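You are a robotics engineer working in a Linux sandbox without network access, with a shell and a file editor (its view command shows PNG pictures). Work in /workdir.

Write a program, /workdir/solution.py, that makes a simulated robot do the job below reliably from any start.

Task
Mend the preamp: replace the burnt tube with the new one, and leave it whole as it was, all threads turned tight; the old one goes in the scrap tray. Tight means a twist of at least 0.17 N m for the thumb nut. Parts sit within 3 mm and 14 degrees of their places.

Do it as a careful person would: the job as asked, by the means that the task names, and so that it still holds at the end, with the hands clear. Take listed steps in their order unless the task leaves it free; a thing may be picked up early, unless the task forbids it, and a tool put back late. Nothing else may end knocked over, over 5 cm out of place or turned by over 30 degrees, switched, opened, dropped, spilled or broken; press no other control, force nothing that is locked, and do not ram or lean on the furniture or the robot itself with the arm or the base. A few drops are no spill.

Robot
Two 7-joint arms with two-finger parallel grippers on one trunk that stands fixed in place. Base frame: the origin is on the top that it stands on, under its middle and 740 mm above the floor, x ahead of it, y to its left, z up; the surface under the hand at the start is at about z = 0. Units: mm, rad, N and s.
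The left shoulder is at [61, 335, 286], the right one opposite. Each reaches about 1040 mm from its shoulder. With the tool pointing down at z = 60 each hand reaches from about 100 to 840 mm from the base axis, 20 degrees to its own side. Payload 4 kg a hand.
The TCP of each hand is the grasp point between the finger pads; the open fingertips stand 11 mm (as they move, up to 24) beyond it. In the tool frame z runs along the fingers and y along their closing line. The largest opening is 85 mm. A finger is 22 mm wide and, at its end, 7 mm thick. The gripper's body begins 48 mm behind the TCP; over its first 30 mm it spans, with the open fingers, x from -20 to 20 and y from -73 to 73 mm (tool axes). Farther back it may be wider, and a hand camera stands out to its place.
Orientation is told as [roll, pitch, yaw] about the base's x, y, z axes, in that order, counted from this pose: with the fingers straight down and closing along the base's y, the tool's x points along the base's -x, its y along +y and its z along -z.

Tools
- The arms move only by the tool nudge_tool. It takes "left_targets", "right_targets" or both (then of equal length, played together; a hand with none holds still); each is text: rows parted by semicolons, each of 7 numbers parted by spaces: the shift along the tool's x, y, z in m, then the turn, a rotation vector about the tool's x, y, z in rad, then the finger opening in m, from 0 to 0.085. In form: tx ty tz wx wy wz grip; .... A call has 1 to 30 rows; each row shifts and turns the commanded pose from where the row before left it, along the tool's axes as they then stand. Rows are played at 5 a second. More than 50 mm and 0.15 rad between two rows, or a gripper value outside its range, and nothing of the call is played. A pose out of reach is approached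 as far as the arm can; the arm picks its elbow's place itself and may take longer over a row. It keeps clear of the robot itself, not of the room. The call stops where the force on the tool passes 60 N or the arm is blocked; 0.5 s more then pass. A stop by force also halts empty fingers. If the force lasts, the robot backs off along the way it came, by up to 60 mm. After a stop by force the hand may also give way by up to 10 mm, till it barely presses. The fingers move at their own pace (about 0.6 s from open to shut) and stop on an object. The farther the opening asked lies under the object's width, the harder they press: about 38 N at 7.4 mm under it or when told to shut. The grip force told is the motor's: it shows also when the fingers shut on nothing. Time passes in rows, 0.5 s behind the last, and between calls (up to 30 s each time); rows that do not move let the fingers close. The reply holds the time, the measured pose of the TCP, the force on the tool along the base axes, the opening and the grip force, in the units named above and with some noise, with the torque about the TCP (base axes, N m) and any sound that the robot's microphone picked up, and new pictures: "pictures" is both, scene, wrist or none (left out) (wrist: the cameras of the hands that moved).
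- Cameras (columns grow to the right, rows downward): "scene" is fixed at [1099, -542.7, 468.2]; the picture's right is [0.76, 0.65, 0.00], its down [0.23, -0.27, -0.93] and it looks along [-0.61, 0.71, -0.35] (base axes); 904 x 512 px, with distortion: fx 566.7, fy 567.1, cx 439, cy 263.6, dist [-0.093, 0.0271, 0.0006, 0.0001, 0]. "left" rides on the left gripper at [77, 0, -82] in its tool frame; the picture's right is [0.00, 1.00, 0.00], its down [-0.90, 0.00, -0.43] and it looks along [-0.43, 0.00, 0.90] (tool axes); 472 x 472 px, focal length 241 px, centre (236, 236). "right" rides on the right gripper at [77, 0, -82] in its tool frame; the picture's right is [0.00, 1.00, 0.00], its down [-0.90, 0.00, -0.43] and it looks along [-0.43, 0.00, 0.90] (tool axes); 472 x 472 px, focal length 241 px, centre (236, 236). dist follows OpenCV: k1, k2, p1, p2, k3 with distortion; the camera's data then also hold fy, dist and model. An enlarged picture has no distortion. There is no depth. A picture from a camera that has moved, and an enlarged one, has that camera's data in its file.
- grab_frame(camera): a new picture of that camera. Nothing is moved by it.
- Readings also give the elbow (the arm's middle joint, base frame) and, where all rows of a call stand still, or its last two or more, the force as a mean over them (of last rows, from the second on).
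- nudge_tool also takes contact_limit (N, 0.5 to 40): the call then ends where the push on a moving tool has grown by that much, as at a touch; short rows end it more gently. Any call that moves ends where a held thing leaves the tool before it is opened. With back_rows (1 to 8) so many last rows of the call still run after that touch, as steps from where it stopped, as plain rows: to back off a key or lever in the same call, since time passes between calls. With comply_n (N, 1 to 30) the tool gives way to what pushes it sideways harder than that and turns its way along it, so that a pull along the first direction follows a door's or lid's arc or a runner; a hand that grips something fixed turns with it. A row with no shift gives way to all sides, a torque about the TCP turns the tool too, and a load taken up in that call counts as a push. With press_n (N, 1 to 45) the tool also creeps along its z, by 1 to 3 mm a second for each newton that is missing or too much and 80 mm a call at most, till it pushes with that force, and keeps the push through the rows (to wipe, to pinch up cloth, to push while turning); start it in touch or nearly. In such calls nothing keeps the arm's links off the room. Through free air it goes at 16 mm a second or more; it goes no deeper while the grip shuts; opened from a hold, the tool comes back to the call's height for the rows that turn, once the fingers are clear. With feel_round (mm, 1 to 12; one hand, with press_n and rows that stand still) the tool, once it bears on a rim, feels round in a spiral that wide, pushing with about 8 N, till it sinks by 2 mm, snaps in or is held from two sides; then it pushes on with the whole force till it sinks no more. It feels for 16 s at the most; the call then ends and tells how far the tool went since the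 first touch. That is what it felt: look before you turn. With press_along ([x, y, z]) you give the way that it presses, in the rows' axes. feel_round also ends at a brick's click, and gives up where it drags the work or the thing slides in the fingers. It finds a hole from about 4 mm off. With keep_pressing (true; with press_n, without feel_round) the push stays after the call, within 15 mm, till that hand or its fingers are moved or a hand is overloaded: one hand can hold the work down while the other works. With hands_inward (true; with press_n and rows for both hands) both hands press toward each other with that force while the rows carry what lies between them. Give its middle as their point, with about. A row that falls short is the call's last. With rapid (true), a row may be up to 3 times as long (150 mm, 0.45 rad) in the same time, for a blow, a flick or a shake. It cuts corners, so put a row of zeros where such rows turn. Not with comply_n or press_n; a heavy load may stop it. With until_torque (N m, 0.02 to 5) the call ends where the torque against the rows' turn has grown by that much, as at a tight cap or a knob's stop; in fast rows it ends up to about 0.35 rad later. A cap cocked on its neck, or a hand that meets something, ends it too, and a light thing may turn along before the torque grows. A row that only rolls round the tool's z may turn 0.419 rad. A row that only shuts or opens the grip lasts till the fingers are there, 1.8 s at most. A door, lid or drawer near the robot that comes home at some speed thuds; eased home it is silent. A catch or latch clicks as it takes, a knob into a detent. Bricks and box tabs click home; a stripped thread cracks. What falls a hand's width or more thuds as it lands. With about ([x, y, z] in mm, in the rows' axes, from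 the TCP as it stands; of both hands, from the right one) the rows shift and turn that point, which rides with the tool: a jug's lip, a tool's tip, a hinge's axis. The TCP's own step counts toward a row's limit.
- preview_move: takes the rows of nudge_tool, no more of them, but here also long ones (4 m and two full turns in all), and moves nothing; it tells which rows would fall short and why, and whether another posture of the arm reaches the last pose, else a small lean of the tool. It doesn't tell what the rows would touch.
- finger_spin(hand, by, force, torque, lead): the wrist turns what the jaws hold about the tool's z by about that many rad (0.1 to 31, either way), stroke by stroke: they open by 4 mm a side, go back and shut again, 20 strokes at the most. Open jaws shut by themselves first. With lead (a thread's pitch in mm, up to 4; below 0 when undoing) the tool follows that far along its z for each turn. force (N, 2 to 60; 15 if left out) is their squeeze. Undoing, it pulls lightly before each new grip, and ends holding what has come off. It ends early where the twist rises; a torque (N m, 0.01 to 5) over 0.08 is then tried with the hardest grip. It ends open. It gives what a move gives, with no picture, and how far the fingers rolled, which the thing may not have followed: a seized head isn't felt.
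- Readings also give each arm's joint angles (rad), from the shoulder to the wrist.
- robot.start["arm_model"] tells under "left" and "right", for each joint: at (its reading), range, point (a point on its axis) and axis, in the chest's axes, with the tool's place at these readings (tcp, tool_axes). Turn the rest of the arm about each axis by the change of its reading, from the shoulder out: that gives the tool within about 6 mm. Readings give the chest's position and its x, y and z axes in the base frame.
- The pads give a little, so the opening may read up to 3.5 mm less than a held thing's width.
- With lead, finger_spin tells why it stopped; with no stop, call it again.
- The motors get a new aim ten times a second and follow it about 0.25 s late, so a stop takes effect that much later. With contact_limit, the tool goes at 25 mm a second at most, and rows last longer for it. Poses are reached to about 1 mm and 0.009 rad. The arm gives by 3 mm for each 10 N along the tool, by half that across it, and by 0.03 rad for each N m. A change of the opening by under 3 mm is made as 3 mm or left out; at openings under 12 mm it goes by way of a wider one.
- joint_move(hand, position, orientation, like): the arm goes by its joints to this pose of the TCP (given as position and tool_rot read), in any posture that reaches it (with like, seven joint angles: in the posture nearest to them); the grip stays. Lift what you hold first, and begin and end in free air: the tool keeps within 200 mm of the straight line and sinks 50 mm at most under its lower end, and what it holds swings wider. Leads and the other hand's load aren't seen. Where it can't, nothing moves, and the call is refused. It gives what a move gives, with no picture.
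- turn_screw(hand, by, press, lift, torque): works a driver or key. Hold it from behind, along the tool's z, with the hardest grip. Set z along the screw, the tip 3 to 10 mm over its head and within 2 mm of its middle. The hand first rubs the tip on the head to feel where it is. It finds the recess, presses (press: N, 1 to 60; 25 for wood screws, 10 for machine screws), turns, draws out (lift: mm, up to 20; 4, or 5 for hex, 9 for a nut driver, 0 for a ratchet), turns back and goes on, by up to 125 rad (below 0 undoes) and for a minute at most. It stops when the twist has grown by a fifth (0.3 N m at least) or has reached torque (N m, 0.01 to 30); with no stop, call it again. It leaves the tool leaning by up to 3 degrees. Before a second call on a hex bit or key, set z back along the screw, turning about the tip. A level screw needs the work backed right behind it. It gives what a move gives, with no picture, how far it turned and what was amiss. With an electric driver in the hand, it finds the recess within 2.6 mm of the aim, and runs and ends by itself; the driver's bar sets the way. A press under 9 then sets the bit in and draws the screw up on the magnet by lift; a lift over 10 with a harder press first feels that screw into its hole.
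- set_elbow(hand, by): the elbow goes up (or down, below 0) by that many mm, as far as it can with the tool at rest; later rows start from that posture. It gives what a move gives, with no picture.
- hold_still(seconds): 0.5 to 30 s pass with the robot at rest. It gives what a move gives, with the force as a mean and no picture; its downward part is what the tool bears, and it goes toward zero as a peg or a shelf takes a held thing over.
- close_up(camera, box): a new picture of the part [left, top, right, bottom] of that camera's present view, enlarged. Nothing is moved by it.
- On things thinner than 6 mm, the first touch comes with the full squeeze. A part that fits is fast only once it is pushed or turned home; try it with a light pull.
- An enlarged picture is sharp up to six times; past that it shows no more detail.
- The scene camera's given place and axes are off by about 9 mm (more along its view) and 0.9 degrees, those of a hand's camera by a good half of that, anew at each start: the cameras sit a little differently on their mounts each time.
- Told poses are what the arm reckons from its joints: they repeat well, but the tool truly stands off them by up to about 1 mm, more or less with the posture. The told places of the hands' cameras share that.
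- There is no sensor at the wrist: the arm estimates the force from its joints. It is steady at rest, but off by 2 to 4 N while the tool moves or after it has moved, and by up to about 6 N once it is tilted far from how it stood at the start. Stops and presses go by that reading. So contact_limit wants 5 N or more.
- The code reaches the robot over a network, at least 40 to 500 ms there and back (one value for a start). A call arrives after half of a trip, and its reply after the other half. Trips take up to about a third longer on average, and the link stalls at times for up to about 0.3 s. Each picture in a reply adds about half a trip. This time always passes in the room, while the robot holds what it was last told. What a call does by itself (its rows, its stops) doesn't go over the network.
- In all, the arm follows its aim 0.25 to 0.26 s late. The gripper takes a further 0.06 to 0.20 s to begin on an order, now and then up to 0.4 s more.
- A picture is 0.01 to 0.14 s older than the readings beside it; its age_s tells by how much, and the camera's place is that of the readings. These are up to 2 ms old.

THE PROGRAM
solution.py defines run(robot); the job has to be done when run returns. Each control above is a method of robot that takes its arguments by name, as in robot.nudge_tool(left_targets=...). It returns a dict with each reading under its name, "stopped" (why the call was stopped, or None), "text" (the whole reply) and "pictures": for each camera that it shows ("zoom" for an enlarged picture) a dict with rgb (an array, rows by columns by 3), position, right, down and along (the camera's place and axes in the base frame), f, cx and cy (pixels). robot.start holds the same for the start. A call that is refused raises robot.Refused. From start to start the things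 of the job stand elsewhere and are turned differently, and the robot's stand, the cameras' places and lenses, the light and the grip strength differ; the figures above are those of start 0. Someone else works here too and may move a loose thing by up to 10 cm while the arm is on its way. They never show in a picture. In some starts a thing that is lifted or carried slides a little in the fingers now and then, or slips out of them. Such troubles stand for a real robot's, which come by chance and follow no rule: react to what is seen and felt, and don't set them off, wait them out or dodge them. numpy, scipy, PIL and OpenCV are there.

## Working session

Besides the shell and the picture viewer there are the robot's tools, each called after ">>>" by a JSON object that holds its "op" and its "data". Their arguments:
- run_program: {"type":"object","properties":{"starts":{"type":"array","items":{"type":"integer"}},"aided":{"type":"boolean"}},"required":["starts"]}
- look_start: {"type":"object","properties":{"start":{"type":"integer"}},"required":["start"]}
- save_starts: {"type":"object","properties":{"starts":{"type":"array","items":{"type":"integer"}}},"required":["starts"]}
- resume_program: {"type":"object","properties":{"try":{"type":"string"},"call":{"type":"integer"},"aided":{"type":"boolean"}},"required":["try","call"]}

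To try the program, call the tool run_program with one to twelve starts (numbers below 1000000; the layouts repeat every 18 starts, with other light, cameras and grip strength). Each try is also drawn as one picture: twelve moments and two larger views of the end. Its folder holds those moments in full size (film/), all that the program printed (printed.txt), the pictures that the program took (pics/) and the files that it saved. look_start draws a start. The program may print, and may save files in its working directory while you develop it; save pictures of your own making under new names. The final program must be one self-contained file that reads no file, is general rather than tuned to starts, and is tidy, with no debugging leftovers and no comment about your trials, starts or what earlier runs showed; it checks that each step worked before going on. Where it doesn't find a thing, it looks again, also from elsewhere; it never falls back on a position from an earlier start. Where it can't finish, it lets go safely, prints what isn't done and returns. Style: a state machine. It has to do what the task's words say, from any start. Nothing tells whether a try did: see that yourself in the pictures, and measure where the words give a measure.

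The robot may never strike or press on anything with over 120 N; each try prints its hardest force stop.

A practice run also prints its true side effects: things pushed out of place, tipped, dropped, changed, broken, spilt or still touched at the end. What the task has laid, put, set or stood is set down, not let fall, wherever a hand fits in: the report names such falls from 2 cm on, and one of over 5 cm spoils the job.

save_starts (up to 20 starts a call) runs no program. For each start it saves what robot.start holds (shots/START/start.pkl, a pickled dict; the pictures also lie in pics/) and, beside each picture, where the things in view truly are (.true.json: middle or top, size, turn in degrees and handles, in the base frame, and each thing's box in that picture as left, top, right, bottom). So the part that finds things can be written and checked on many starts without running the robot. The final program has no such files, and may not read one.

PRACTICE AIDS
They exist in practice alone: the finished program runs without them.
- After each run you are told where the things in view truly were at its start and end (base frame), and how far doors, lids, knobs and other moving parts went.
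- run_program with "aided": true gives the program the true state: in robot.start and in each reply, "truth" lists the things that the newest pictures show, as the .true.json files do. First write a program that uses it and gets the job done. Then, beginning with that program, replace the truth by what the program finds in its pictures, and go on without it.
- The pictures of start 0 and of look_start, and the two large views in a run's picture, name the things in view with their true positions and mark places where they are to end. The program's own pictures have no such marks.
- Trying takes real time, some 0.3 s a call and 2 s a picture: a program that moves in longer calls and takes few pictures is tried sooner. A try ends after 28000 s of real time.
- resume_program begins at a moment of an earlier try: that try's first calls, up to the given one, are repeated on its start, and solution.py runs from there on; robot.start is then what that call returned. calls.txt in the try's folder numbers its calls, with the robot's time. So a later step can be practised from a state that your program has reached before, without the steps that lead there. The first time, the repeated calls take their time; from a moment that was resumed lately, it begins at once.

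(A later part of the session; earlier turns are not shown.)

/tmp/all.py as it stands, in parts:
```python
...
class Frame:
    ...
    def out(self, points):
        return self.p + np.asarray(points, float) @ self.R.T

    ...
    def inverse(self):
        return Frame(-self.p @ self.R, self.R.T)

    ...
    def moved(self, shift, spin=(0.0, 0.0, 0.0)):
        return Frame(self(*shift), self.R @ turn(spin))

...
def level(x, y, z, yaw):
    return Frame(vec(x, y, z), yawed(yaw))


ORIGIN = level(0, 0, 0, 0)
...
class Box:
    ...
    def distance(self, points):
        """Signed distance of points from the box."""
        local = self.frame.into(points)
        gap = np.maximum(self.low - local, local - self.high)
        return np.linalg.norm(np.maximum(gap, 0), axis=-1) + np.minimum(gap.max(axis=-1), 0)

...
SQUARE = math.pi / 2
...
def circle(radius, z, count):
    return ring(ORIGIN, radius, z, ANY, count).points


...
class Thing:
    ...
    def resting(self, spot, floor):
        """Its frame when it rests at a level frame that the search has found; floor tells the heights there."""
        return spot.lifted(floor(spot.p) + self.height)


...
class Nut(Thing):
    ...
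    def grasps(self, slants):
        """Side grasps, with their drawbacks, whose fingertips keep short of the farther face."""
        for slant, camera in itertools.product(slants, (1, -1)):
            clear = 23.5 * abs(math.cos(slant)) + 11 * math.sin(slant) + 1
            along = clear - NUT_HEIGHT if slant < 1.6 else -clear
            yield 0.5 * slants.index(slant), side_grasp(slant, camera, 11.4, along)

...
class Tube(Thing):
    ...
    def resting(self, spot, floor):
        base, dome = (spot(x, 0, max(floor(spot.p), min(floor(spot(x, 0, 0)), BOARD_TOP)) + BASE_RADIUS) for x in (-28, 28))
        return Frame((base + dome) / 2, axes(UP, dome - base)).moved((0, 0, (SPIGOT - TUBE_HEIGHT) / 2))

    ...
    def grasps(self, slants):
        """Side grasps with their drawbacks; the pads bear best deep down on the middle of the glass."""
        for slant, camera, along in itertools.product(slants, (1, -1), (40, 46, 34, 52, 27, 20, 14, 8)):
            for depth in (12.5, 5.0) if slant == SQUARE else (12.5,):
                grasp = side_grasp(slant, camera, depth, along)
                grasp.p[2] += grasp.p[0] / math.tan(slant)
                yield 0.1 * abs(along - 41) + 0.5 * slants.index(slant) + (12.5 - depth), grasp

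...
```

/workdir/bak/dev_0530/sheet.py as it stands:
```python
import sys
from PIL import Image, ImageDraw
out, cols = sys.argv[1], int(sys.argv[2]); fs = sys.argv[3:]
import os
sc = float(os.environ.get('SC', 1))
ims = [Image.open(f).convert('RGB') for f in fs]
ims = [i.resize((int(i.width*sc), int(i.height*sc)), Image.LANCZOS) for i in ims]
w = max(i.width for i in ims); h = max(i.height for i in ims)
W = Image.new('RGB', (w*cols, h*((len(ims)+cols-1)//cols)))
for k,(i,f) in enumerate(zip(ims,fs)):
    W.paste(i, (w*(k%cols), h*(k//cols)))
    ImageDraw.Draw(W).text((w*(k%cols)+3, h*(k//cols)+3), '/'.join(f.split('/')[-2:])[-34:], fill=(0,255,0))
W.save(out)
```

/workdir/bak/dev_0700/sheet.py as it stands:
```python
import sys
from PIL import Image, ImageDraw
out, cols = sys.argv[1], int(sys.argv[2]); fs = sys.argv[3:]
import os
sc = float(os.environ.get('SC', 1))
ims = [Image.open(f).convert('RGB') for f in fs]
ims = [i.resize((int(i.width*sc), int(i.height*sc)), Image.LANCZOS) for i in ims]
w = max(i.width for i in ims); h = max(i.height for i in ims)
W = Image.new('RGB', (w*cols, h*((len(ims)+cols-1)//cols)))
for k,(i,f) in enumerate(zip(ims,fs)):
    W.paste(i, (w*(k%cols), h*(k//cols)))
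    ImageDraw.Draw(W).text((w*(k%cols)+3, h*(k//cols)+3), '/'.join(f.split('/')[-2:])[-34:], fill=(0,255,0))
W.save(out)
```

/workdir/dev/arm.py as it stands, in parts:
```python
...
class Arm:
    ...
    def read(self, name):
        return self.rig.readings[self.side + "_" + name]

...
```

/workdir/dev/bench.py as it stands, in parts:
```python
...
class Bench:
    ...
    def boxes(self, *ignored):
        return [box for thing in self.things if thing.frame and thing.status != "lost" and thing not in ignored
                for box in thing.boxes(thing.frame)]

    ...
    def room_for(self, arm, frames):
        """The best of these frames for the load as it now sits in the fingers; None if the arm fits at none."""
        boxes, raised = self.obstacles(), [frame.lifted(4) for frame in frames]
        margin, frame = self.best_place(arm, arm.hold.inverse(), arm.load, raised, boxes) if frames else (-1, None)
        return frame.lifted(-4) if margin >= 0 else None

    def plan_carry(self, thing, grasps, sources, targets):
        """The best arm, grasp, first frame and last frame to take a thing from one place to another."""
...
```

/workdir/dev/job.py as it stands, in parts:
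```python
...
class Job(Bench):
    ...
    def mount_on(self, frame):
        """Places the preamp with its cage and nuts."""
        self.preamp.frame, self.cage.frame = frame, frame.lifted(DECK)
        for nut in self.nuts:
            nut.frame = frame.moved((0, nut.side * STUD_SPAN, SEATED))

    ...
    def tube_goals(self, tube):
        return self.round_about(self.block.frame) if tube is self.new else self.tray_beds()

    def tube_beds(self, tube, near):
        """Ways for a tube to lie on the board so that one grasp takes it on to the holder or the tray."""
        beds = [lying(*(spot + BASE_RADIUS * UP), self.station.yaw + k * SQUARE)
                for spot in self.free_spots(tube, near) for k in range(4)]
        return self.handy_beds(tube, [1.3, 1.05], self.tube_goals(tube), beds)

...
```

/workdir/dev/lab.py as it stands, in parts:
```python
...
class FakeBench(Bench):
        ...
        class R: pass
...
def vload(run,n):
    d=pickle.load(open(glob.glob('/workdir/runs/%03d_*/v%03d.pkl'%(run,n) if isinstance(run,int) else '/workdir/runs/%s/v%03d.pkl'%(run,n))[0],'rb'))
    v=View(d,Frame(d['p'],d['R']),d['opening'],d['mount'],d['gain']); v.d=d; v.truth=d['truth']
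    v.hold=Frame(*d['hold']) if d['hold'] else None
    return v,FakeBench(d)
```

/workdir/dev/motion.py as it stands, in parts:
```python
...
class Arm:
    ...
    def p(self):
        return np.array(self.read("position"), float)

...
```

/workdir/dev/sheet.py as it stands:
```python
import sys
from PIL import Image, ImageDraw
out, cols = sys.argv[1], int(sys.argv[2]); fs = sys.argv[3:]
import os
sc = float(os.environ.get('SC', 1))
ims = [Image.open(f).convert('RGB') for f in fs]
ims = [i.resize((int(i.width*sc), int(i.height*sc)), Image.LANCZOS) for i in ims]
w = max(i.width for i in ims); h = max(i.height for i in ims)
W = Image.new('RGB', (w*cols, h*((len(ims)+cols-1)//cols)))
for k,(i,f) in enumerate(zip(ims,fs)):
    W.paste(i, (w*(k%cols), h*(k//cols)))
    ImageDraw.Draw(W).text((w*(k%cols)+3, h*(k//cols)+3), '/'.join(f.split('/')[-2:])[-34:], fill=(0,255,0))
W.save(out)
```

```bash
cd /workdir/dev; cat > t23.py <<'E'
exec(open('/workdir/dev/lab.py').read())
rng=np.random.default_rng(int(sys.argv[1])); C=collections.Counter()
v,b=vload('040_start74',9); b.__class__=Job
for k in range(36):
    S=[level(555,rng.choice([10,60,110]),0,0),level(505,rng.choice([10,60]),0,0),level(456,46,0,math.pi/4)][k%3]
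    b.station=S; b.mount_on(S); b.block.frame=S.moved((5,-200,25)); b.tray.frame=S.moved((5,215,13),(0,0,math.pi/2)); t=b.new; t.status='loose'
    while True:
        u,w=rng.uniform(-130,130),rng.uniform(-420,-140)
        t.frame=t.resting(S.moved((u,w,0),(0,0,rng.uniform(0,6.28))),b.floor)
        P=np.vstack([t.frame.out(circle(r,z,16)) for r,z in ((6,-12),(15,0),(15,10),(15,20),(14,30),(14,40),(14,50),(14,58),(8,69))])
        if all(box.distance(P).min()>0 for box in b.boxes(t)): break
    plan=b.plan_carry(t,t.grasps([1.3,1.05,SQUARE]),[t.frame],b.tube_goals(t))
    if not plan: continue
    arm,grasp,_,target=plan
    t.frame=None; arm.load=t; out=[]
    for tilt in (-22,-15,-8,8,15,22):
        arm.hold=ORIGIN.moved((rng.uniform(-7,7),0,rng.uniform(0,10)),(0,math.radians(tilt),0))@grasp.inverse()
        r='ok' if b.room_for(arm,[target]) else 'bed' if b.room_for(arm,b.tube_beds(t,target.p)) else 'holder' if b.room_for(arm,b.tube_goals(t)) else 'NONE'
        C[r]+=1; out.append(r)
    arm.load=None
    print(S.p[:2],round(S.yaw,1),arm.side,'slant %.2f'%math.acos(-grasp.R[2,2]),out)
print(C)
E
time python3 t23.py 1
```

```text
[555.  60.] 0.0 right slant 1.57 ['bed', 'bed', 'bed', 'ok', 'ok', 'ok']
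[505.  10.] 0.0 right slant 1.05 ['ok', 'ok', 'ok', 'ok', 'ok', 'ok']
[456.  46.] 0.8 right slant 1.57 ['bed', 'bed', 'bed', 'ok', 'ok', 'ok']
[555.  10.] 0.0 right slant 1.30 ['bed', 'ok', 'ok', 'ok', 'ok', 'ok']
[505.  60.] 0.0 right slant 1.57 ['bed', 'bed', 'bed', 'ok', 'bed', 'bed']
[456.  46.] 0.8 right slant 1.57 ['bed', 'bed', 'bed', 'ok', 'ok', 'ok']
[555.  60.] 0.0 right slant 1.30 ['bed', 'ok', 'ok', 'ok', 'ok', 'ok']
[505.  10.] 0.0 right slant 1.05 ['ok', 'ok', 'ok', 'ok', 'ok', 'ok']
[456.  46.] 0.8 right slant 1.30 ['bed', 'ok', 'ok', 'ok', 'ok', 'ok']
[555. 110.] 0.0 right slant 1.30 ['bed', 'ok', 'ok', 'ok', 'ok', 'ok']
[505.  10.] 0.0 right slant 1.05 ['ok', 'ok', 'ok', 'ok', 'ok', 'ok']
[456.  46.] 0.8 left slant 1.05 ['bed', 'ok', 'ok', 'ok', 'ok', 'ok']
[555.  10.] 0.0 right slant 1.30 ['bed', 'bed', 'ok', 'ok', 'ok', 'ok']
[505.  60.] 0.0 right slant 1.05 ['ok', 'ok', 'ok', 'ok', 'ok', 'ok']
[456.  46.] 0.8 right slant 1.57 ['bed', 'bed', 'bed', 'ok', 'ok', 'ok']
[555. 110.] 0.0 left slant 1.05 ['bed', 'bed', 'ok', 'ok', 'ok', 'ok']
[505.  10.] 0.0 right slant 1.30 ['bed', 'bed', 'ok', 'ok', 'ok', 'ok']
[456.  46.] 0.8 right slant 1.30 ['bed', 'bed', 'ok', 'ok', 'ok', 'ok']
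[555.  60.] 0.0 right slant 1.30 ['bed', 'ok', 'ok', 'ok', 'ok', 'ok']
[505.  10.] 0.0 right slant 1.05 ['ok', 'ok', 'ok', 'ok', 'ok', 'ok']
[456.  46.] 0.8 right slant 1.30 ['bed', 'bed', 'ok', 'ok', 'ok', 'ok']
[555. 110.] 0.0 right slant 1.30 ['bed', 'ok', 'ok', 'ok', 'ok', 'ok']
[505.  60.] 0.0 left slant 1.05 ['bed', 'bed', 'bed', 'ok', 'ok', 'ok']
[456.  46.] 0.8 right slant 1.57 ['bed', 'bed', 'bed', 'ok', 'ok', 'ok']
[555.  10.] 0.0 right slant 1.30 ['bed', 'ok', 'ok', 'ok', 'ok', 'ok']
[505.  60.] 0.0 right slant 1.05 ['ok', 'ok', 'ok', 'ok', 'ok', 'ok']
[456.  46.] 0.8 right slant 1.30 ['bed', 'ok', 'ok', 'ok', 'ok', 'ok']
[555.  60.] 0.0 right slant 1.30 ['bed', 'ok', 'ok', 'ok', 'ok', 'ok']
[505.  60.] 0.0 right slant 1.05 ['ok', 'ok', 'ok', 'ok', 'ok', 'ok']
[456.  46.] 0.8 right slant 1.57 ['bed', 'bed', 'bed', 'ok', 'ok', 'ok']
[555.  60.] 0.0 right slant 1.30 ['bed', 'ok', 'ok', 'ok', 'ok', 'ok']
[505.  10.] 0.0 right slant 1.05 ['ok', 'ok', 'ok', 'ok', 'ok', 'ok']
[555.  60.] 0.0 right slant 1.30 ['bed', 'ok', 'ok', 'ok', 'ok', 'ok']
[505.  60.] 0.0 right slant 1.05 ['ok', 'ok', 'ok', 'ok', 'bed', 'bed']
Counter({'ok': 154, 'bed': 50})
real	0m55.210s
user	0m55.202s
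sys	0m0.076s
```

>>> {"op": "run_program", "data": {"starts": [143,144,145,146,147,148,149,150,151,152,153,154]}}

```text
start 143: the program ran to its end; ended at 1012 s after 311 calls; force stops 0; side effects: none; picture: runs/060_start143/film.png
truly, at the start (base frame, mm): tube cage middle [456.0, 46.0, 106.0], turned 135.0 degrees; tube middle [474.0, 28.0, 96.0], turned 135.0 degrees; tube middle [686.0, -161.0, 15.0], turned -46.0 degrees; thumb nut middle [523.0, -21.0, 73.0], turned 135.0 degrees; thumb nut middle [390.0, 112.0, 73.0], turned 135.0 degrees; burnt tube middle [438.0, 64.0, 96.0], turned 135.0 degrees; scrap tray top [308.0, 202.0, 13.0], turned 135.0 degrees; preamp leaflet middle [234.0, -162.0, 133.0], turned 135.0 degrees; tube preamp middle [436.0, 26.0, 61.0], turned 135.0 degrees; scrap tray middle [308.0, 202.0, 20.0], turned 135.0 degrees; brown work board middle [453.0, 57.0, 13.0], turned 135.0 degrees
truly, at the end (base frame, mm): tube cage middle [457.0, 46.0, 106.0], turned 135.0 degrees; tube middle [473.0, 28.0, 96.0], turned 135.0 degrees; tube middle [438.0, 64.0, 96.0], turned 136.0 degrees; thumb nut middle [522.0, -20.0, 73.0], turned -103.0 degrees; thumb nut middle [389.0, 113.0, 73.0], turned 53.0 degrees; burnt tube middle [306.0, 201.0, 28.0], turned -42.0 degrees
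fit_cage: the cage has left the fingers
The preamp is mended.

start 144: the program ran to its end; ended at 989 s after 319 calls; force stops 0; side effects: none; picture: runs/060_start144/film.png
truly, at the start (base frame, mm): tube cage middle [555.0, 10.0, 106.0], turned 90.0 degrees; tube middle [555.0, -15.0, 96.0], turned 90.0 degrees; tube middle [584.0, -240.0, 24.0], turned -90.0 degrees; thumb nut middle [555.0, -84.0, 73.0], turned 90.0 degrees; thumb nut middle [555.0, 104.0, 73.0], turned 90.0 degrees; burnt tube middle [555.0, 35.0, 96.0], turned 90.0 degrees; scrap tray top [560.0, 225.0, 13.0], turned 90.0 degrees; preamp leaflet middle [250.0, 20.0, 133.0], turned 90.0 degrees; tube preamp middle [527.0, 10.0, 61.0], turned 90.0 degrees; scrap tray middle [560.0, 225.0, 20.0], turned 90.0 degrees
truly, at the end (base frame, mm): tube cage middle [555.0, 10.0, 106.0], turned 90.0 degrees; tube middle [555.0, -14.0, 96.0], turned 90.0 degrees; tube middle [555.0, 36.0, 96.0], turned 93.0 degrees; thumb nut middle [555.0, -83.0, 73.0], turned -4.0 degrees; thumb nut middle [555.0, 105.0, 73.0], turned 155.0 degrees; burnt tube middle [560.0, 219.0, 28.0], turned -92.0 degrees; scrap tray top [560.0, 225.0, 13.0], turned 90.0 degrees; teal band shirt middle [351.0, 581.0, 35.0], its own corners (two of the hem, then the upper outer ends) [[291.0, 557.0, 1.0], [341.0, 604.0, 1.0], [457.0, 571.0, 1.0], [375.0, 542.0, 1.0]], the middle of its top edge [367.0, 560.0, 77.0], 17% lying open; scrap tray middle [560.0, 225.0, 20.0], turned 90.0 degrees
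The preamp is mended.

start 145: the program ran to its end; ended at 1109 s after 316 calls; force stops 0; side effects: none; picture: runs/060_start145/film.png
truly, at the start (base frame, mm): tube cage middle [555.0, 60.0, 106.0], turned 90.0 degrees; tube middle [555.0, 35.0, 96.0], turned 90.0 degrees; tube middle [599.0, -233.0, 19.0], turned -156.0 degrees; thumb nut middle [555.0, -34.0, 73.0], turned 90.0 degrees; thumb nut middle [555.0, 154.0, 73.0], turned 90.0 degrees; burnt tube middle [555.0, 85.0, 96.0], turned 90.0 degrees; scrap tray top [560.0, 275.0, 13.0], turned 90.0 degrees; preamp leaflet middle [250.0, 70.0, 133.0], turned 90.0 degrees; scrap tray middle [560.0, 275.0, 20.0], turned 90.0 degrees; tube preamp middle [527.0, 60.0, 61.0], turned 90.0 degrees; brown work board middle [560.0, 70.0, 13.0], turned 90.0 degrees
truly, at the end (base frame, mm): tube cage middle [555.0, 61.0, 106.0], turned 90.0 degrees; tube middle [555.0, 36.0, 96.0], turned 90.0 degrees; tube middle [555.0, 86.0, 96.0], turned 91.0 degrees; thumb nut middle [554.0, -33.0, 73.0], turned -2.0 degrees; thumb nut middle [555.0, 155.0, 73.0], turned -69.0 degrees; burnt tube middle [561.0, 274.0, 28.0], turned -93.0 degrees; scrap tray top [560.0, 275.0, 13.0], turned 90.0 degrees; teal band shirt middle [351.0, 631.0, 35.0], its own corners (two of the hem, then the upper outer ends) [[291.0, 607.0, 1.0], [342.0, 654.0, 1.0], [457.0, 620.0, 1.0], [376.0, 592.0, 1.0]], the middle of its top edge [367.0, 610.0, 77.0], 17% lying open; scrap tray middle [560.0, 275.0, 20.0], turned 90.0 degrees
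The preamp is mended.

start 146: the program ran to its end; ended at 1044 s after 326 calls; force stops 0; side effects: none; picture: runs/060_start146/film.png
truly, at the start (base frame, mm): tube cage middle [555.0, 10.0, 106.0], turned 90.0 degrees; tube middle [555.0, -15.0, 96.0], turned 90.0 degrees; tube middle [522.0, -169.0, 24.0], turned -12.0 degrees; thumb nut middle [555.0, -84.0, 73.0], turned 90.0 degrees; thumb nut middle [555.0, 104.0, 73.0], turned 90.0 degrees; burnt tube middle [555.0, 35.0, 96.0], turned 90.0 degrees; scrap tray top [560.0, 225.0, 13.0], turned 90.0 degrees; preamp leaflet middle [250.0, 20.0, 133.0], turned 90.0 degrees; tube preamp middle [527.0, 10.0, 61.0], turned 90.0 degrees; scrap tray middle [560.0, 225.0, 20.0], turned 90.0 degrees; brown work board middle [560.0, 20.0, 13.0], turned 90.0 degrees
truly, at the end (base frame, mm): tube cage middle [556.0, 10.0, 106.0], turned 90.0 degrees; tube middle [556.0, -15.0, 96.0], turned 90.0 degrees; tube middle [556.0, 35.0, 96.0], turned 91.0 degrees; thumb nut middle [555.0, -84.0, 73.0], turned -67.0 degrees; thumb nut middle [556.0, 104.0, 73.0], turned 157.0 degrees; burnt tube middle [565.0, 229.0, 28.0], turned -93.0 degrees; scrap tray top [560.0, 225.0, 13.0], turned 90.0 degrees; teal band shirt middle [351.0, 581.0, 35.0], its own corners (two of the hem, then the upper outer ends) [[291.0, 557.0, 1.0], [342.0, 604.0, 1.0], [457.0, 570.0, 1.0], [376.0, 542.0, 1.0]], the middle of its top edge [367.0, 560.0, 77.0], 17% lying open; scrap tray middle [560.0, 225.0, 20.0], turned 90.0 degrees
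The preamp is mended.

start 147: the program ran to its end; ended at 583 s after 197 calls; force stops 0; side effects: none; picture: runs/060_start147/film.png
truly, at the start (base frame, mm): tube cage middle [555.0, 10.0, 106.0], turned 90.0 degrees; tube middle [555.0, -15.0, 96.0], turned 90.0 degrees; tube middle [463.0, -213.0, 24.0], turned -141.0 degrees; thumb nut middle [555.0, -84.0, 73.0], turned 90.0 degrees; thumb nut middle [555.0, 104.0, 73.0], turned 90.0 degrees; burnt tube middle [555.0, 35.0, 96.0], turned 90.0 degrees; scrap tray top [560.0, 225.0, 13.0], turned 90.0 degrees; preamp leaflet middle [250.0, 20.0, 133.0], turned 90.0 degrees; tube preamp middle [527.0, 10.0, 61.0], turned 90.0 degrees
truly, at the end (base frame, mm): tube cage middle [711.0, 22.0, 52.0], turned 95.0 degrees; tube middle [555.0, -15.0, 96.0], turned 90.0 degrees; tube middle [555.0, 35.0, 96.0], turned 91.0 degrees; thumb nut middle [590.0, -99.0, 71.0], turned 56.0 degrees; thumb nut middle [591.0, 120.0, 71.0], turned -16.0 degrees; burnt tube middle [566.0, 227.0, 28.0], turned -93.0 degrees; scrap tray top [560.0, 225.0, 13.0], turned 90.0 degrees; teal band shirt middle [351.0, 581.0, 35.0], its own corners (two of the hem, then the upper outer ends) [[291.0, 557.0, 1.0], [341.0, 604.0, 1.0], [457.0, 571.0, 1.0], [375.0, 542.0, 1.0]], the middle of its top edge [367.0, 560.0, 77.0], 17% lying open; scrap tray middle [560.0, 225.0, 20.0], turned 90.0 degrees
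take_cage: the cage is no longer where it was seen
take_cage: there is no free way for the left hand
take_cage: there is no free way for the left hand
take_cage: there is no free way for the left hand
take_cage: there is no free way for the left hand
Not done: the cage is parked, not fitted; the right thumb nut is parked, not tight; the left thumb nut is parked, not tight.

start 148: the program ran to its end; ended at 556 s after 147 calls; force stops 0; side effects: none; picture: runs/060_start148/film.png
truly, at the start (base frame, mm): tube cage middle [555.0, -40.0, 106.0], turned 90.0 degrees; tube middle [555.0, -65.0, 96.0], turned 90.0 degrees; tube middle [507.0, -346.0, 15.0], turned -96.0 degrees; thumb nut middle [555.0, -134.0, 73.0], turned 90.0 degrees; thumb nut middle [555.0, 54.0, 73.0], turned 90.0 degrees; burnt tube middle [555.0, -15.0, 96.0], turned 90.0 degrees; scrap tray top [560.0, 175.0, 13.0], turned 90.0 degrees; scrap tray middle [560.0, 175.0, 20.0], turned 90.0 degrees; preamp leaflet middle [250.0, -30.0, 133.0], turned 90.0 degrees; tube preamp middle [527.0, -40.0, 61.0], turned 90.0 degrees; brown work board middle [560.0, -30.0, 13.0], turned 90.0 degrees
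truly, at the end (base frame, mm): tube cage middle [554.0, -40.0, 106.0], turned 90.0 degrees; tube middle [555.0, -65.0, 96.0], turned 90.0 degrees; tube middle [560.0, -240.0, 54.0], turned 45.0 degrees; thumb nut middle [589.0, -150.0, 71.0], turned 52.0 degrees; thumb nut middle [616.0, 83.0, 22.0], turned 86.0 degrees; burnt tube middle [555.0, -15.0, 96.0], turned 90.0 degrees; scrap tray top [560.0, 175.0, 13.0], turned 90.0 degrees; teal band shirt middle [351.0, 531.0, 35.0], its own corners (two of the hem, then the upper outer ends) [[291.0, 507.0, 1.0], [341.0, 554.0, 1.0], [457.0, 521.0, 1.0], [375.0, 492.0, 1.0]], the middle of its top edge [367.0, 510.0, 77.0], 17% lying open
park_nut: the left thumb nut has left the fingers
fetch_nut: the fingers find no room round the left thumb nut
fetch_nut: the fingers find no room round the left thumb nut
fetch_nut: the fingers find no room round the left thumb nut
fetch_nut: the fingers find no room round the left thumb nut
fetch_nut: the fingers find no room round the left thumb nut
Not done: the burnt tube is plugged, not scrapped; the new tube is standing, not plugged; the right thumb nut is parked, not tight; the left thumb nut is loose, not tight.

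start 149: the program ran to its end; ended at 1035 s after 312 calls; force stops 0; side effects: none; picture: runs/060_start149/film.png
truly, at the start (base frame, mm): tube cage middle [456.0, 46.0, 106.0], turned 135.0 degrees; tube middle [474.0, 28.0, 96.0], turned 135.0 degrees; tube middle [731.0, -155.0, 15.0], turned 170.0 degrees; thumb nut middle [523.0, -21.0, 73.0], turned 135.0 degrees; thumb nut middle [390.0, 112.0, 73.0], turned 135.0 degrees; burnt tube middle [438.0, 64.0, 96.0], turned 135.0 degrees; scrap tray top [308.0, 202.0, 13.0], turned 135.0 degrees; preamp leaflet middle [234.0, -162.0, 133.0], turned 135.0 degrees; scrap tray middle [308.0, 202.0, 20.0], turned 135.0 degrees; tube preamp middle [436.0, 26.0, 61.0], turned 135.0 degrees; brown work board middle [453.0, 57.0, 13.0], turned 135.0 degrees
truly, at the end (base frame, mm): tube cage middle [456.0, 45.0, 106.0], turned 135.0 degrees; tube middle [473.0, 28.0, 96.0], turned 135.0 degrees; tube middle [438.0, 64.0, 96.0], turned 139.0 degrees; thumb nut middle [522.0, -21.0, 73.0], turned -32.0 degrees; thumb nut middle [389.0, 112.0, 73.0], turned 49.0 degrees; burnt tube middle [307.0, 202.0, 28.0], turned -42.0 degrees; scrap tray top [307.0, 201.0, 13.0], turned 135.0 degrees
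The preamp is mended.

start 150: the program ran to its end; ended at 1065 s after 339 calls; force stops 0; side effects: none; picture: runs/060_start150/film.png
truly, at the start (base frame, mm): tube cage middle [555.0, 60.0, 106.0], turned 90.0 degrees; tube middle [555.0, 35.0, 96.0], turned 90.0 degrees; tube middle [634.0, -122.0, 24.0], turned -93.0 degrees; thumb nut middle [555.0, -34.0, 73.0], turned 90.0 degrees; thumb nut middle [555.0, 154.0, 73.0], turned 90.0 degrees; burnt tube middle [555.0, 85.0, 96.0], turned 90.0 degrees; scrap tray top [560.0, 275.0, 13.0], turned 90.0 degrees; preamp leaflet middle [250.0, 70.0, 133.0], turned 90.0 degrees; tube preamp middle [527.0, 60.0, 61.0], turned 90.0 degrees
truly, at the end (base frame, mm): tube cage middle [553.0, 61.0, 106.0], turned 90.0 degrees; tube middle [554.0, 36.0, 96.0], turned 90.0 degrees; tube middle [554.0, 86.0, 96.0], turned 92.0 degrees; thumb nut middle [554.0, -33.0, 73.0], turned -13.0 degrees; thumb nut middle [555.0, 155.0, 73.0], turned -57.0 degrees; burnt tube middle [561.0, 275.0, 28.0], turned -92.0 degrees; scrap tray top [560.0, 275.0, 13.0], turned 90.0 degrees; teal band shirt middle [351.0, 631.0, 35.0], its own corners (two of the hem, then the upper outer ends) [[291.0, 607.0, 1.0], [342.0, 654.0, 1.0], [457.0, 620.0, 1.0], [376.0, 592.0, 1.0]], the middle of its top edge [367.0, 610.0, 77.0], 17% lying open; scrap tray middle [560.0, 275.0, 20.0], turned 90.0 degrees
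set_down: the new tube has slid in the fingers so far that the arm has no room
The preamp is mended.

start 151: the program ran to its end; ended at 1022 s after 308 calls; force stops 0; side effects: none; picture: runs/060_start151/film.png
truly, at the start (base frame, mm): tube cage middle [555.0, 110.0, 106.0], turned 90.0 degrees; tube middle [555.0, 85.0, 96.0], turned 90.0 degrees; tube middle [562.0, -293.0, 15.0], turned 96.0 degrees; thumb nut middle [555.0, 16.0, 73.0], turned 90.0 degrees; thumb nut middle [555.0, 204.0, 73.0], turned 90.0 degrees; burnt tube middle [555.0, 135.0, 96.0], turned 90.0 degrees; scrap tray top [560.0, 325.0, 13.0], turned 90.0 degrees; preamp leaflet middle [250.0, 120.0, 133.0], turned 90.0 degrees; tube preamp middle [527.0, 110.0, 61.0], turned 90.0 degrees
truly, at the end (base frame, mm): tube cage middle [556.0, 110.0, 106.0], turned 90.0 degrees; tube middle [555.0, 85.0, 96.0], turned 90.0 degrees; tube middle [555.0, 135.0, 96.0], turned 91.0 degrees; thumb nut middle [555.0, 16.0, 73.0], turned -142.0 degrees; thumb nut middle [555.0, 204.0, 73.0], turned -67.0 degrees; burnt tube middle [558.0, 323.0, 28.0], turned -78.0 degrees; scrap tray top [560.0, 325.0, 13.0], turned 90.0 degrees; scrap tray middle [560.0, 325.0, 20.0], turned 90.0 degrees; teal band shirt middle [351.0, 681.0, 35.0], its own corners (two of the hem, then the upper outer ends) [[291.0, 657.0, 1.0], [342.0, 704.0, 1.0], [457.0, 670.0, 1.0], [376.0, 642.0, 1.0]], the middle of its top edge [367.0, 660.0, 77.0], 17% lying open
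The preamp is mended.

start 152: the program ran to its end; ended at 1094 s after 308 calls; force stops 0; side effects: none; picture: runs/060_start152/film.png
truly, at the start (base frame, mm): tube cage middle [505.0, 60.0, 106.0], turned 90.0 degrees; tube middle [505.0, 35.0, 96.0], turned 90.0 degrees; tube middle [442.0, -199.0, 22.0], turned -145.0 degrees; thumb nut middle [505.0, -34.0, 73.0], turned 90.0 degrees; thumb nut middle [505.0, 154.0, 73.0], turned 90.0 degrees; burnt tube middle [505.0, 85.0, 96.0], turned 90.0 degrees; scrap tray top [510.0, 275.0, 13.0], turned 90.0 degrees; preamp leaflet middle [200.0, 69.0, 133.0], turned 90.0 degrees; tube preamp middle [477.0, 60.0, 61.0], turned 90.0 degrees; scrap tray middle [510.0, 275.0, 20.0], turned 90.0 degrees; brown work board middle [510.0, 70.0, 13.0], turned 90.0 degrees
truly, at the end (base frame, mm): tube cage middle [506.0, 61.0, 106.0], turned 90.0 degrees; tube middle [505.0, 35.0, 96.0], turned 90.0 degrees; tube middle [505.0, 85.0, 96.0], turned 92.0 degrees; thumb nut middle [505.0, -34.0, 73.0], turned -76.0 degrees; thumb nut middle [505.0, 154.0, 73.0], turned -64.0 degrees; burnt tube middle [507.0, 273.0, 28.0], turned -86.0 degrees; scrap tray top [510.0, 275.0, 13.0], turned 90.0 degrees; scrap tray middle [510.0, 275.0, 20.0], turned 90.0 degrees; teal band shirt middle [301.0, 631.0, 35.0], its own corners (two of the hem, then the upper outer ends) [[241.0, 607.0, 1.0], [292.0, 654.0, 1.0], [407.0, 620.0, 1.0], [326.0, 592.0, 1.0]], the middle of its top edge [317.0, 610.0, 77.0], 17% lying open
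The preamp is mended.

start 153: the program ran to its end; ended at 998 s after 314 calls; force stops 0; side effects: none; picture: runs/060_start153/film.png
truly, at the start (base frame, mm): tube cage middle [505.0, 10.0, 106.0], turned 90.0 degrees; tube middle [505.0, -15.0, 96.0], turned 90.0 degrees; tube middle [434.0, -194.0, 24.0], turned -93.0 degrees; thumb nut middle [505.0, -84.0, 73.0], turned 90.0 degrees; thumb nut middle [505.0, 104.0, 73.0], turned 90.0 degrees; burnt tube middle [505.0, 35.0, 96.0], turned 90.0 degrees; scrap tray top [510.0, 225.0, 13.0], turned 90.0 degrees; preamp leaflet middle [200.0, 20.0, 133.0], turned 90.0 degrees; scrap tray middle [510.0, 225.0, 20.0], turned 90.0 degrees; tube preamp middle [477.0, 10.0, 61.0], turned 90.0 degrees; brown work board middle [510.0, 20.0, 13.0], turned 90.0 degrees
truly, at the end (base frame, mm): tube cage middle [506.0, 10.0, 106.0], turned 90.0 degrees; tube middle [505.0, -15.0, 96.0], turned 90.0 degrees; tube middle [505.0, 35.0, 96.0], turned 91.0 degrees; thumb nut middle [505.0, -84.0, 73.0], turned -9.0 degrees; thumb nut middle [505.0, 104.0, 73.0], turned 18.0 degrees; burnt tube middle [507.0, 219.0, 28.0], turned -88.0 degrees; scrap tray top [510.0, 225.0, 13.0], turned 90.0 degrees; teal band shirt middle [301.0, 581.0, 35.0], its own corners (two of the hem, then the upper outer ends) [[241.0, 557.0, 1.0], [291.0, 604.0, 1.0], [407.0, 571.0, 1.0], [325.0, 542.0, 1.0]], the middle of its top edge [317.0, 560.0, 77.0], 17% lying open; scrap tray middle [510.0, 225.0, 20.0], turned 90.0 degrees
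The preamp is mended.

start 154: the program ran to its end; ended at 1034 s after 306 calls; force stops 0; side effects: none; picture: runs/060_start154/film.png
truly, at the start (base frame, mm): tube cage middle [456.0, 46.0, 106.0], turned 135.0 degrees; tube middle [474.0, 28.0, 96.0], turned 135.0 degrees; tube middle [683.0, -129.0, 19.0], turned 12.0 degrees; thumb nut middle [523.0, -21.0, 73.0], turned 135.0 degrees; thumb nut middle [390.0, 112.0, 73.0], turned 135.0 degrees; burnt tube middle [438.0, 64.0, 96.0], turned 135.0 degrees; scrap tray top [308.0, 202.0, 13.0], turned 135.0 degrees; preamp leaflet middle [234.0, -162.0, 133.0], turned 135.0 degrees; tube preamp middle [436.0, 26.0, 61.0], turned 135.0 degrees; scrap tray middle [308.0, 202.0, 20.0], turned 135.0 degrees; brown work board middle [453.0, 57.0, 13.0], turned 135.0 degrees
truly, at the end (base frame, mm): tube cage middle [457.0, 46.0, 106.0], turned 135.0 degrees; tube middle [473.0, 29.0, 96.0], turned 135.0 degrees; tube middle [438.0, 64.0, 96.0], turned 136.0 degrees; thumb nut middle [522.0, -20.0, 73.0], turned -103.0 degrees; thumb nut middle [389.0, 113.0, 73.0], turned 59.0 degrees; burnt tube middle [307.0, 204.0, 28.0], turned -43.0 degrees; scrap tray top [307.0, 201.0, 13.0], turned 135.0 degrees
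The preamp is mended.
```

```bash
cd /workdir/runs; tail -32 060_start147/log.txt | cut -c1-150; echo; tail -32 060_start148/log.txt | cut -c1-150; echo; grep -n -B8 -A12 'left the fingers' 060_start143/log.txt | cut -c1-150; echo; sed -n 6,22p 060_start150/log.txt | cut -c1-150
```

```text
c141 t451 scrap_old_tube right
   fit034 v028 scrap_old_tube:scrap_tray 0.64 [-2.89 -1.19  0.89]
   fit035 v030 recognise:scrap_tray 1.00 [ 1.  -0.4  0. ] [ 0.   0.  -0.1] 
   fit036 v031 see_load:burnt_tube 0.72 [ 1.5 -0.1 -1.4] [-0.   0.2 -0.2] 
   c156 right [542.9 225.9  41.2] [-1.2 -1.5  2.6] 26.9  stopped in row 19 (right hand): touch
   fit037 v033 recognise:burnt_tube 0.91 [-1.2 -1.6 -7. ] [-0.2 -0.1  0. ] 
c164 t505 take_new_tube
   fit038 v034 take_new_tube:new_tube 0.91 [-1.   0.1  0.1] [ 0.2 -1.   0. ] 
   fit039 v034 take_new_tube:new_tube 0.92 [ 0.07  0.02 -0.02  0.03 -0.17]
   fit040 v035 take_new_tube:new_tube 0.84 [0.8 0.1 0. ] [0.4 1.6 0. ] 
   fit041 v035 take_new_tube:new_tube 0.84 [ 0.07 -0.23  0.3  -0.47 -0.47]
   fit042 v036 take_new_tube:new_tube 0.88 [ 0.19 -0.08 -0.04  0.22 -0.22]
c176 t534 plug_new_tube right
   fit043 v037 see_preamp:preamp 1.00 [1.43 0.59 0.36]
   fit044 v038 see_load:new_tube 0.90 [-0.5 -0.1  0.9] [ 0.1  1.6 -0. ] 
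   c182 right [556.1  36.5 135.6] [-1.1 -1.7  1.9] 27.3  stopped in row 15 (right hand): touch
   c183 right [555.5  35.8 134.2] [-3.1 -3.3  4.9] 27.3 HEARD snap stopped in row 13 (right hand): touch
c186 t555 take_cage
   fit045 v039 take_cage:cage 0.04 [0.84 0.39 0.76]
   !! c190 the cage is no longer where it was seen
c190 t565 refind_cage cage
   fit046 v041 recognise:cage 0.92 [ 2.3  4.2 -0. ] [ 0.   0.  -2.5] 
c195 t574 take_cage
   !! c195 there is no free way for the left hand
c195 t574 take_cage
   !! c195 there is no free way for the left hand
c195 t574 take_cage
   !! c195 there is no free way for the left hand
c195 t574 take_cage
   !! c195 there is no free way for the left hand
c195 t574 take_cage
end c197 t583 [('cage', 'parked'), ('new tube', 'plugged'), ('good tube', 'plugged'), ('burnt tube', 'scrapped'), ('right thumb nut', 'parked'), ('lef

c78 t242 unscrew_nut left thumb nut
   fit019 v017 see_preamp:preamp 0.82 [ 0.14 -1.74 -0.35]
   fit020 v018 see_nut_on_stud 0.74 [-0.87 -0.23  0.83 -0.09 -0.05 80.57]
   fit021 v018 see_nut_on_stud:left_thumb_nut 0.87 [2.75 3.34]
   fit022 v019 see_nut_on_stud 0.77 [ 0.34 -0.04 -0.44 -0.01  0.48 82.24]
   fit023 v019 see_nut_on_stud:left_thumb_nut 0.78 [ 0.63 -0.25]
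   fit024 v020 see_nut_on_stud 0.74 [-0.04  0.05  0.08  0.03  0.19 84.52]
   fit025 v020 see_nut_on_stud:left_thumb_nut 0.76 [ 0.23 -0.68]
   fit026 v021 see_nut_on_stud 0.74 [ 0.54  0.07 -0.06 -0.24  0.35 86.33]
   fit027 v021 see_nut_on_stud:left_thumb_nut 0.88 [ 0.39 -0.2 ]
c114 t397 park_nut right
   c115 right [590.7  69.4 109. ] [0.5 0.7 0.3] 12.4  stopped in row 6 (right hand): the held thing left the tool
   !! c115 the left thumb nut has left the fingers
c115 t399 refind_nut left thumb nut
   fit028 v024 recognise:left_thumb_nut 0.85 [-4.   3.   5.4] [ -3.4 -90.3  -3.4] 
c123 t417 fetch_nut left thumb nut
   fit029 v027 recognise:left_thumb_nut 0.88 [-3.9  2.9  5.1] [ -3.3 -90.3  -3.3] 
   !! c129 the fingers find no room round the left thumb nut
c129 t446 fetch_nut left thumb nut
   fit030 v029 recognise:left_thumb_nut 0.89 [-4.   3.   5.4] [ -3.4 -90.3  -3.4] 
   !! c133 the fingers find no room round the left thumb nut
c133 t468 fetch_nut left thumb nut
   fit031 v031 recognise:left_thumb_nut 0.88 [-4.   3.9  5.4] [ -3.4 -90.3  -3.4] 
   !! c137 the fingers find no room round the left thumb nut
c137 t491 fetch_nut left thumb nut
   fit032 v033 recognise:left_thumb_nut 0.90 [-4.1  3.1  5.1] [ -3.4 -90.4  -3.4] 
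   !! c141 the fingers find no room round the left thumb nut
c141 t516 fetch_nut left thumb nut
   fit033 v035 recognise:left_thumb_nut 0.86 [-4.   3.   5.2] [ -3.4 -90.3  -3.4] 
   !! c145 the fingers find no room round the left thumb nut
c145 t535 fetch_nut left thumb nut
end c147 t556 [('cage', 'fitted'), ('new tube', 'standing'), ('good tube', 'plugged'), ('burnt tube', 'plugged'), ('right thumb nut', 'parked'), ('lef

60-   fit041 v035 see_load:new_tube 0.86 [-0.5 -0.1  0.9] [ 0.1  0.9 -0. ] 
61-   c177 right [438.   65.2 134.8] [-1.3 -0.6  3.4] 27.1  stopped in row 13 (right hand): touch
62-   c178 right [438.3  64.1 133.4] [-1.6 -2.9  0.8] 27.1 HEARD snap stopped in row 14 (right hand): touch
63-c180 t547 take_cage
64-   fit042 v036 take_cage:cage 0.66 [ 0.15  0.12 -0.14]
65-   fit043 v037 see_load:cage 0.82 [-0.2 -0.  -0.3] [-0.  -0.  -0.2] 
66-c190 t567 fit_cage left
67-   c191 left [536.3 125.5 213.2] [-0.6 -0.7  0.1] 38.3  stopped in row 4 (left hand): the held thing left the tool
68:   !! c191 the cage has left the fingers
69-c191 t569 refind_cage cage
70-   fit044 v039 recognise:cage 0.59 [-0.7  3.9  0. ] [0.  0.  0.3] 
71-c196 t576 take_cage
72-   fit045 v040 take_cage:cage 0.68 [-0.1   0.53 -0.04]
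73-   fit046 v041 see_load:cage 0.85 [-0.   0.   0.1] [-0.3  0.1  0.1] 
74-c204 t589 fit_cage left
75-   fit047 v042 see_load:cage 0.99 [-0. -0.  0.] [-0.   0.  -0.1] 
76-   fit048 v042 see_preamp:preamp 1.00 [-0.35 -0.97  0.13]
77-   fit049 v043 see_load:cage 1.00 [0.  0.  0.1] [-0.1 -0.  -0. ] 
78-   fit050 v043 see_preamp:preamp 1.00 [ 0.33 -0.17 -0.26]
79-   c213 left [455.9  45.7 138.8] [-0.5  0.6  1.8] 50.2  stopped in row 17 (left hand): touch
80-c215 t608 take_nut right thumb nut

c20 t47 fetch_tube new tube
   fit005 v009 recognise:new_tube 0.86 [-2.3  2.2  5.7] [-0.7 -4.   0. ] 
   fit006 v010 pick_up:new_tube 0.84 [ 0.26  0.16 -0.49  0.29 -0.79]
   fit007 v010 pick_up:new_tube 0.84 [ 0.27 -0.1   0.49 -0.22  0.41]
c33 t72 set_down right
   fit008 v011 see_load:new_tube 0.92 [-0.  -0.3  1. ] [ 0.1 -2.2  0.2] 
   !! c35 the new tube has slid in the fingers so far that the arm has no room
c35 t77 put_away right
   fit009 v012 see_load:new_tube 0.98 [-0.2 -0.1  0.2] [ 0.1 -0.1  0. ] 
   c41 right [ 476.6 -135.7   37.8] [-1.2  0.8  0.2] 26.9  stopped in row 9 (right hand): touch
c43 t93 fetch_tube new tube
   fit010 v016 recognise:new_tube 0.73 [-2.3 -0.3  9.3] [-0.8 -3.7  0. ] 
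   fit011 v017 pick_up:new_tube 0.81 [ 0.71  0.3  -0.39  1.01 -1.2 ]
   fit012 v017 pick_up:new_tube 0.80 [ 0.2  -0.11  0.47 -0.42  0.44]
c62 t125 set_down right
   fit013 v018 see_load:new_tube 0.92 [ 0.3 -0.1 -0.6] [ 0.1 -1.8  0.1] 
   c67 right [ 563.1 -151.7   55.3] [-2.2  2.   4.3] 30.4  stopped in row 16 (right hand): touch
```

```bash
cd /workdir/runs; cat ../dev/lab.py; SC=1 python3 ../dev/sheet.py /tmp/a.png 3 060_start148/f028* 060_start147/f046* 060_start143/f044*; ls 060_start148/pics | tail -5
```

```text
import pickle, json, glob, os, time, sys
for _f in ('geometry.py','vision.py','things.py','arm.py','bench.py','job.py'):
    if os.path.exists('/workdir/dev/'+_f): exec(compile(open('/workdir/dev/'+_f).read(),_f,'exec'))
np.set_printoptions(precision=2, suppress=True, linewidth=190)
def tool_of(d,h): return Frame(d[h+'_position'], Rotation.from_euler('xyz',d[h+'_tool_rot']).as_matrix()@DOWN)
def load(path, mount=np.zeros(6), by_camera=False):
    c=pickle.load(open(path if path.startswith('/') else '/workdir/runs/'+path+'.pkl','rb')); d=c['last']; h=c['cam']
    tool=tool_of(d,h)
    if by_camera:
        R=axes(np.array(c['right']),np.array(c['along']))@CAMERA_AXES.T; tool=Frame(np.array(c['position'])-R@CAMERA_AT,R)
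    v=View(c,tool,d[h+'_opening'],mount,np.ones(3)); v.truth=c.get('truth'); v.name=path; return v
def shot(s,h):
    d=pickle.load(open('/workdir/shots/%d/start.pkl'%s,'rb')); return View(d['pictures'][h],tool_of(d,h),d[h+'_opening'],np.zeros(6),np.ones(3))
def shot_truth(s):
    T=json.load(open(glob.glob('/workdir/shots/%d/pics/*scene*.true.json'%s)[0])); return T if isinstance(T,list) else T.get('things',T)
def amp_truth(T):
    c=[t for t in T if t['name']=='tube preamp'][0]; y=math.radians(c['yaw']-90); p=vec(*c['centre'])+28*heading(y); return level(p[0],p[1],0,y)
def draw(view, edges=None, up=2, reach=None, pts=None):
    im=cv2.resize(view.image.astype(np.uint8)[:,:,::-1],None,fx=up,fy=up,interpolation=cv2.INTER_CUBIC).copy()
    P=lambda q:(int((q[0]+.5)*up*16-8),int((q[1]+.5)*up*16-8))
    if edges is not None:
        px,n,miss,step,seen,band=edge_offsets(view,edges,reach or 0.5)
        for q,nn,m,s,ok in zip(px,n,miss,step,seen):
            if not ok: continue
            good=s>8 and abs(m)<0.5*band
            cv2.circle(im,P(q),20,(0,255,0) if good else (255,0,255),-1,cv2.LINE_AA,4)
    if pts is not None:
        for q in view.project(np.atleast_2d(pts)): cv2.drawMarker(im,(P(q)[0]//16,P(q)[1]//16),(255,255,0),cv2.MARKER_CROSS,9)
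    return im
def sheet(ims,cols,out='/tmp/a.png'):
    h=max(i.shape[0] for i in ims); w=max(i.shape[1] for i in ims)
    W=np.zeros((h*((len(ims)+cols-1)//cols),w*cols,3),np.uint8)
    for k,i in enumerate(ims): W[h*(k//cols):h*(k//cols)+i.shape[0], w*(k%cols):w*(k%cols)+i.shape[1]]=i
    cv2.imwrite(out,W)
def wire(im, proj, box, col=(0,255,0), up=1):
    c=np.array([[ (box.low,box.high)[(i>>k)&1][k] for k in range(3)] for i in range(8)]); q=(proj(box.frame.out(c))+.5)*up
    for i in range(8):
        for k in range(3):
            if not (i>>k)&1: cv2.line(im,tuple(q[i].astype(int)),tuple(q[i|1<<k].astype(int)),col,1,cv2.LINE_AA)
class FakeBench(Bench):
    def __init__(self, d):
        class R: pass
        r=R(); r.start=pickle.load(open('/workdir/shots/0/start.pkl','rb')); Bench.__init__(self,r)
        for t in self.things:
            if t.name in d['things']:
                p,Rm,st=d['things'][t.name]; t.frame=Frame(p,Rm); t.status=st
        self.station=self.preamp.frame
def vload(run,n):
    d=pickle.load(open(glob.glob('/workdir/runs/%03d_*/v%03d.pkl'%(run,n) if isinstance(run,int) else '/workdir/runs/%s/v%03d.pkl'%(run,n))[0],'rb'))
    v=View(d,Frame(d['p'],d['R']),d['opening'],d['mount'],d['gain']); v.d=d; v.truth=d['truth']
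    v.hold=Frame(*d['hold']) if d['hold'] else None
    return v,FakeBench(d)
176_zoom.png
179_left.json
179_left.png
181_zoom.json
181_zoom.png
```

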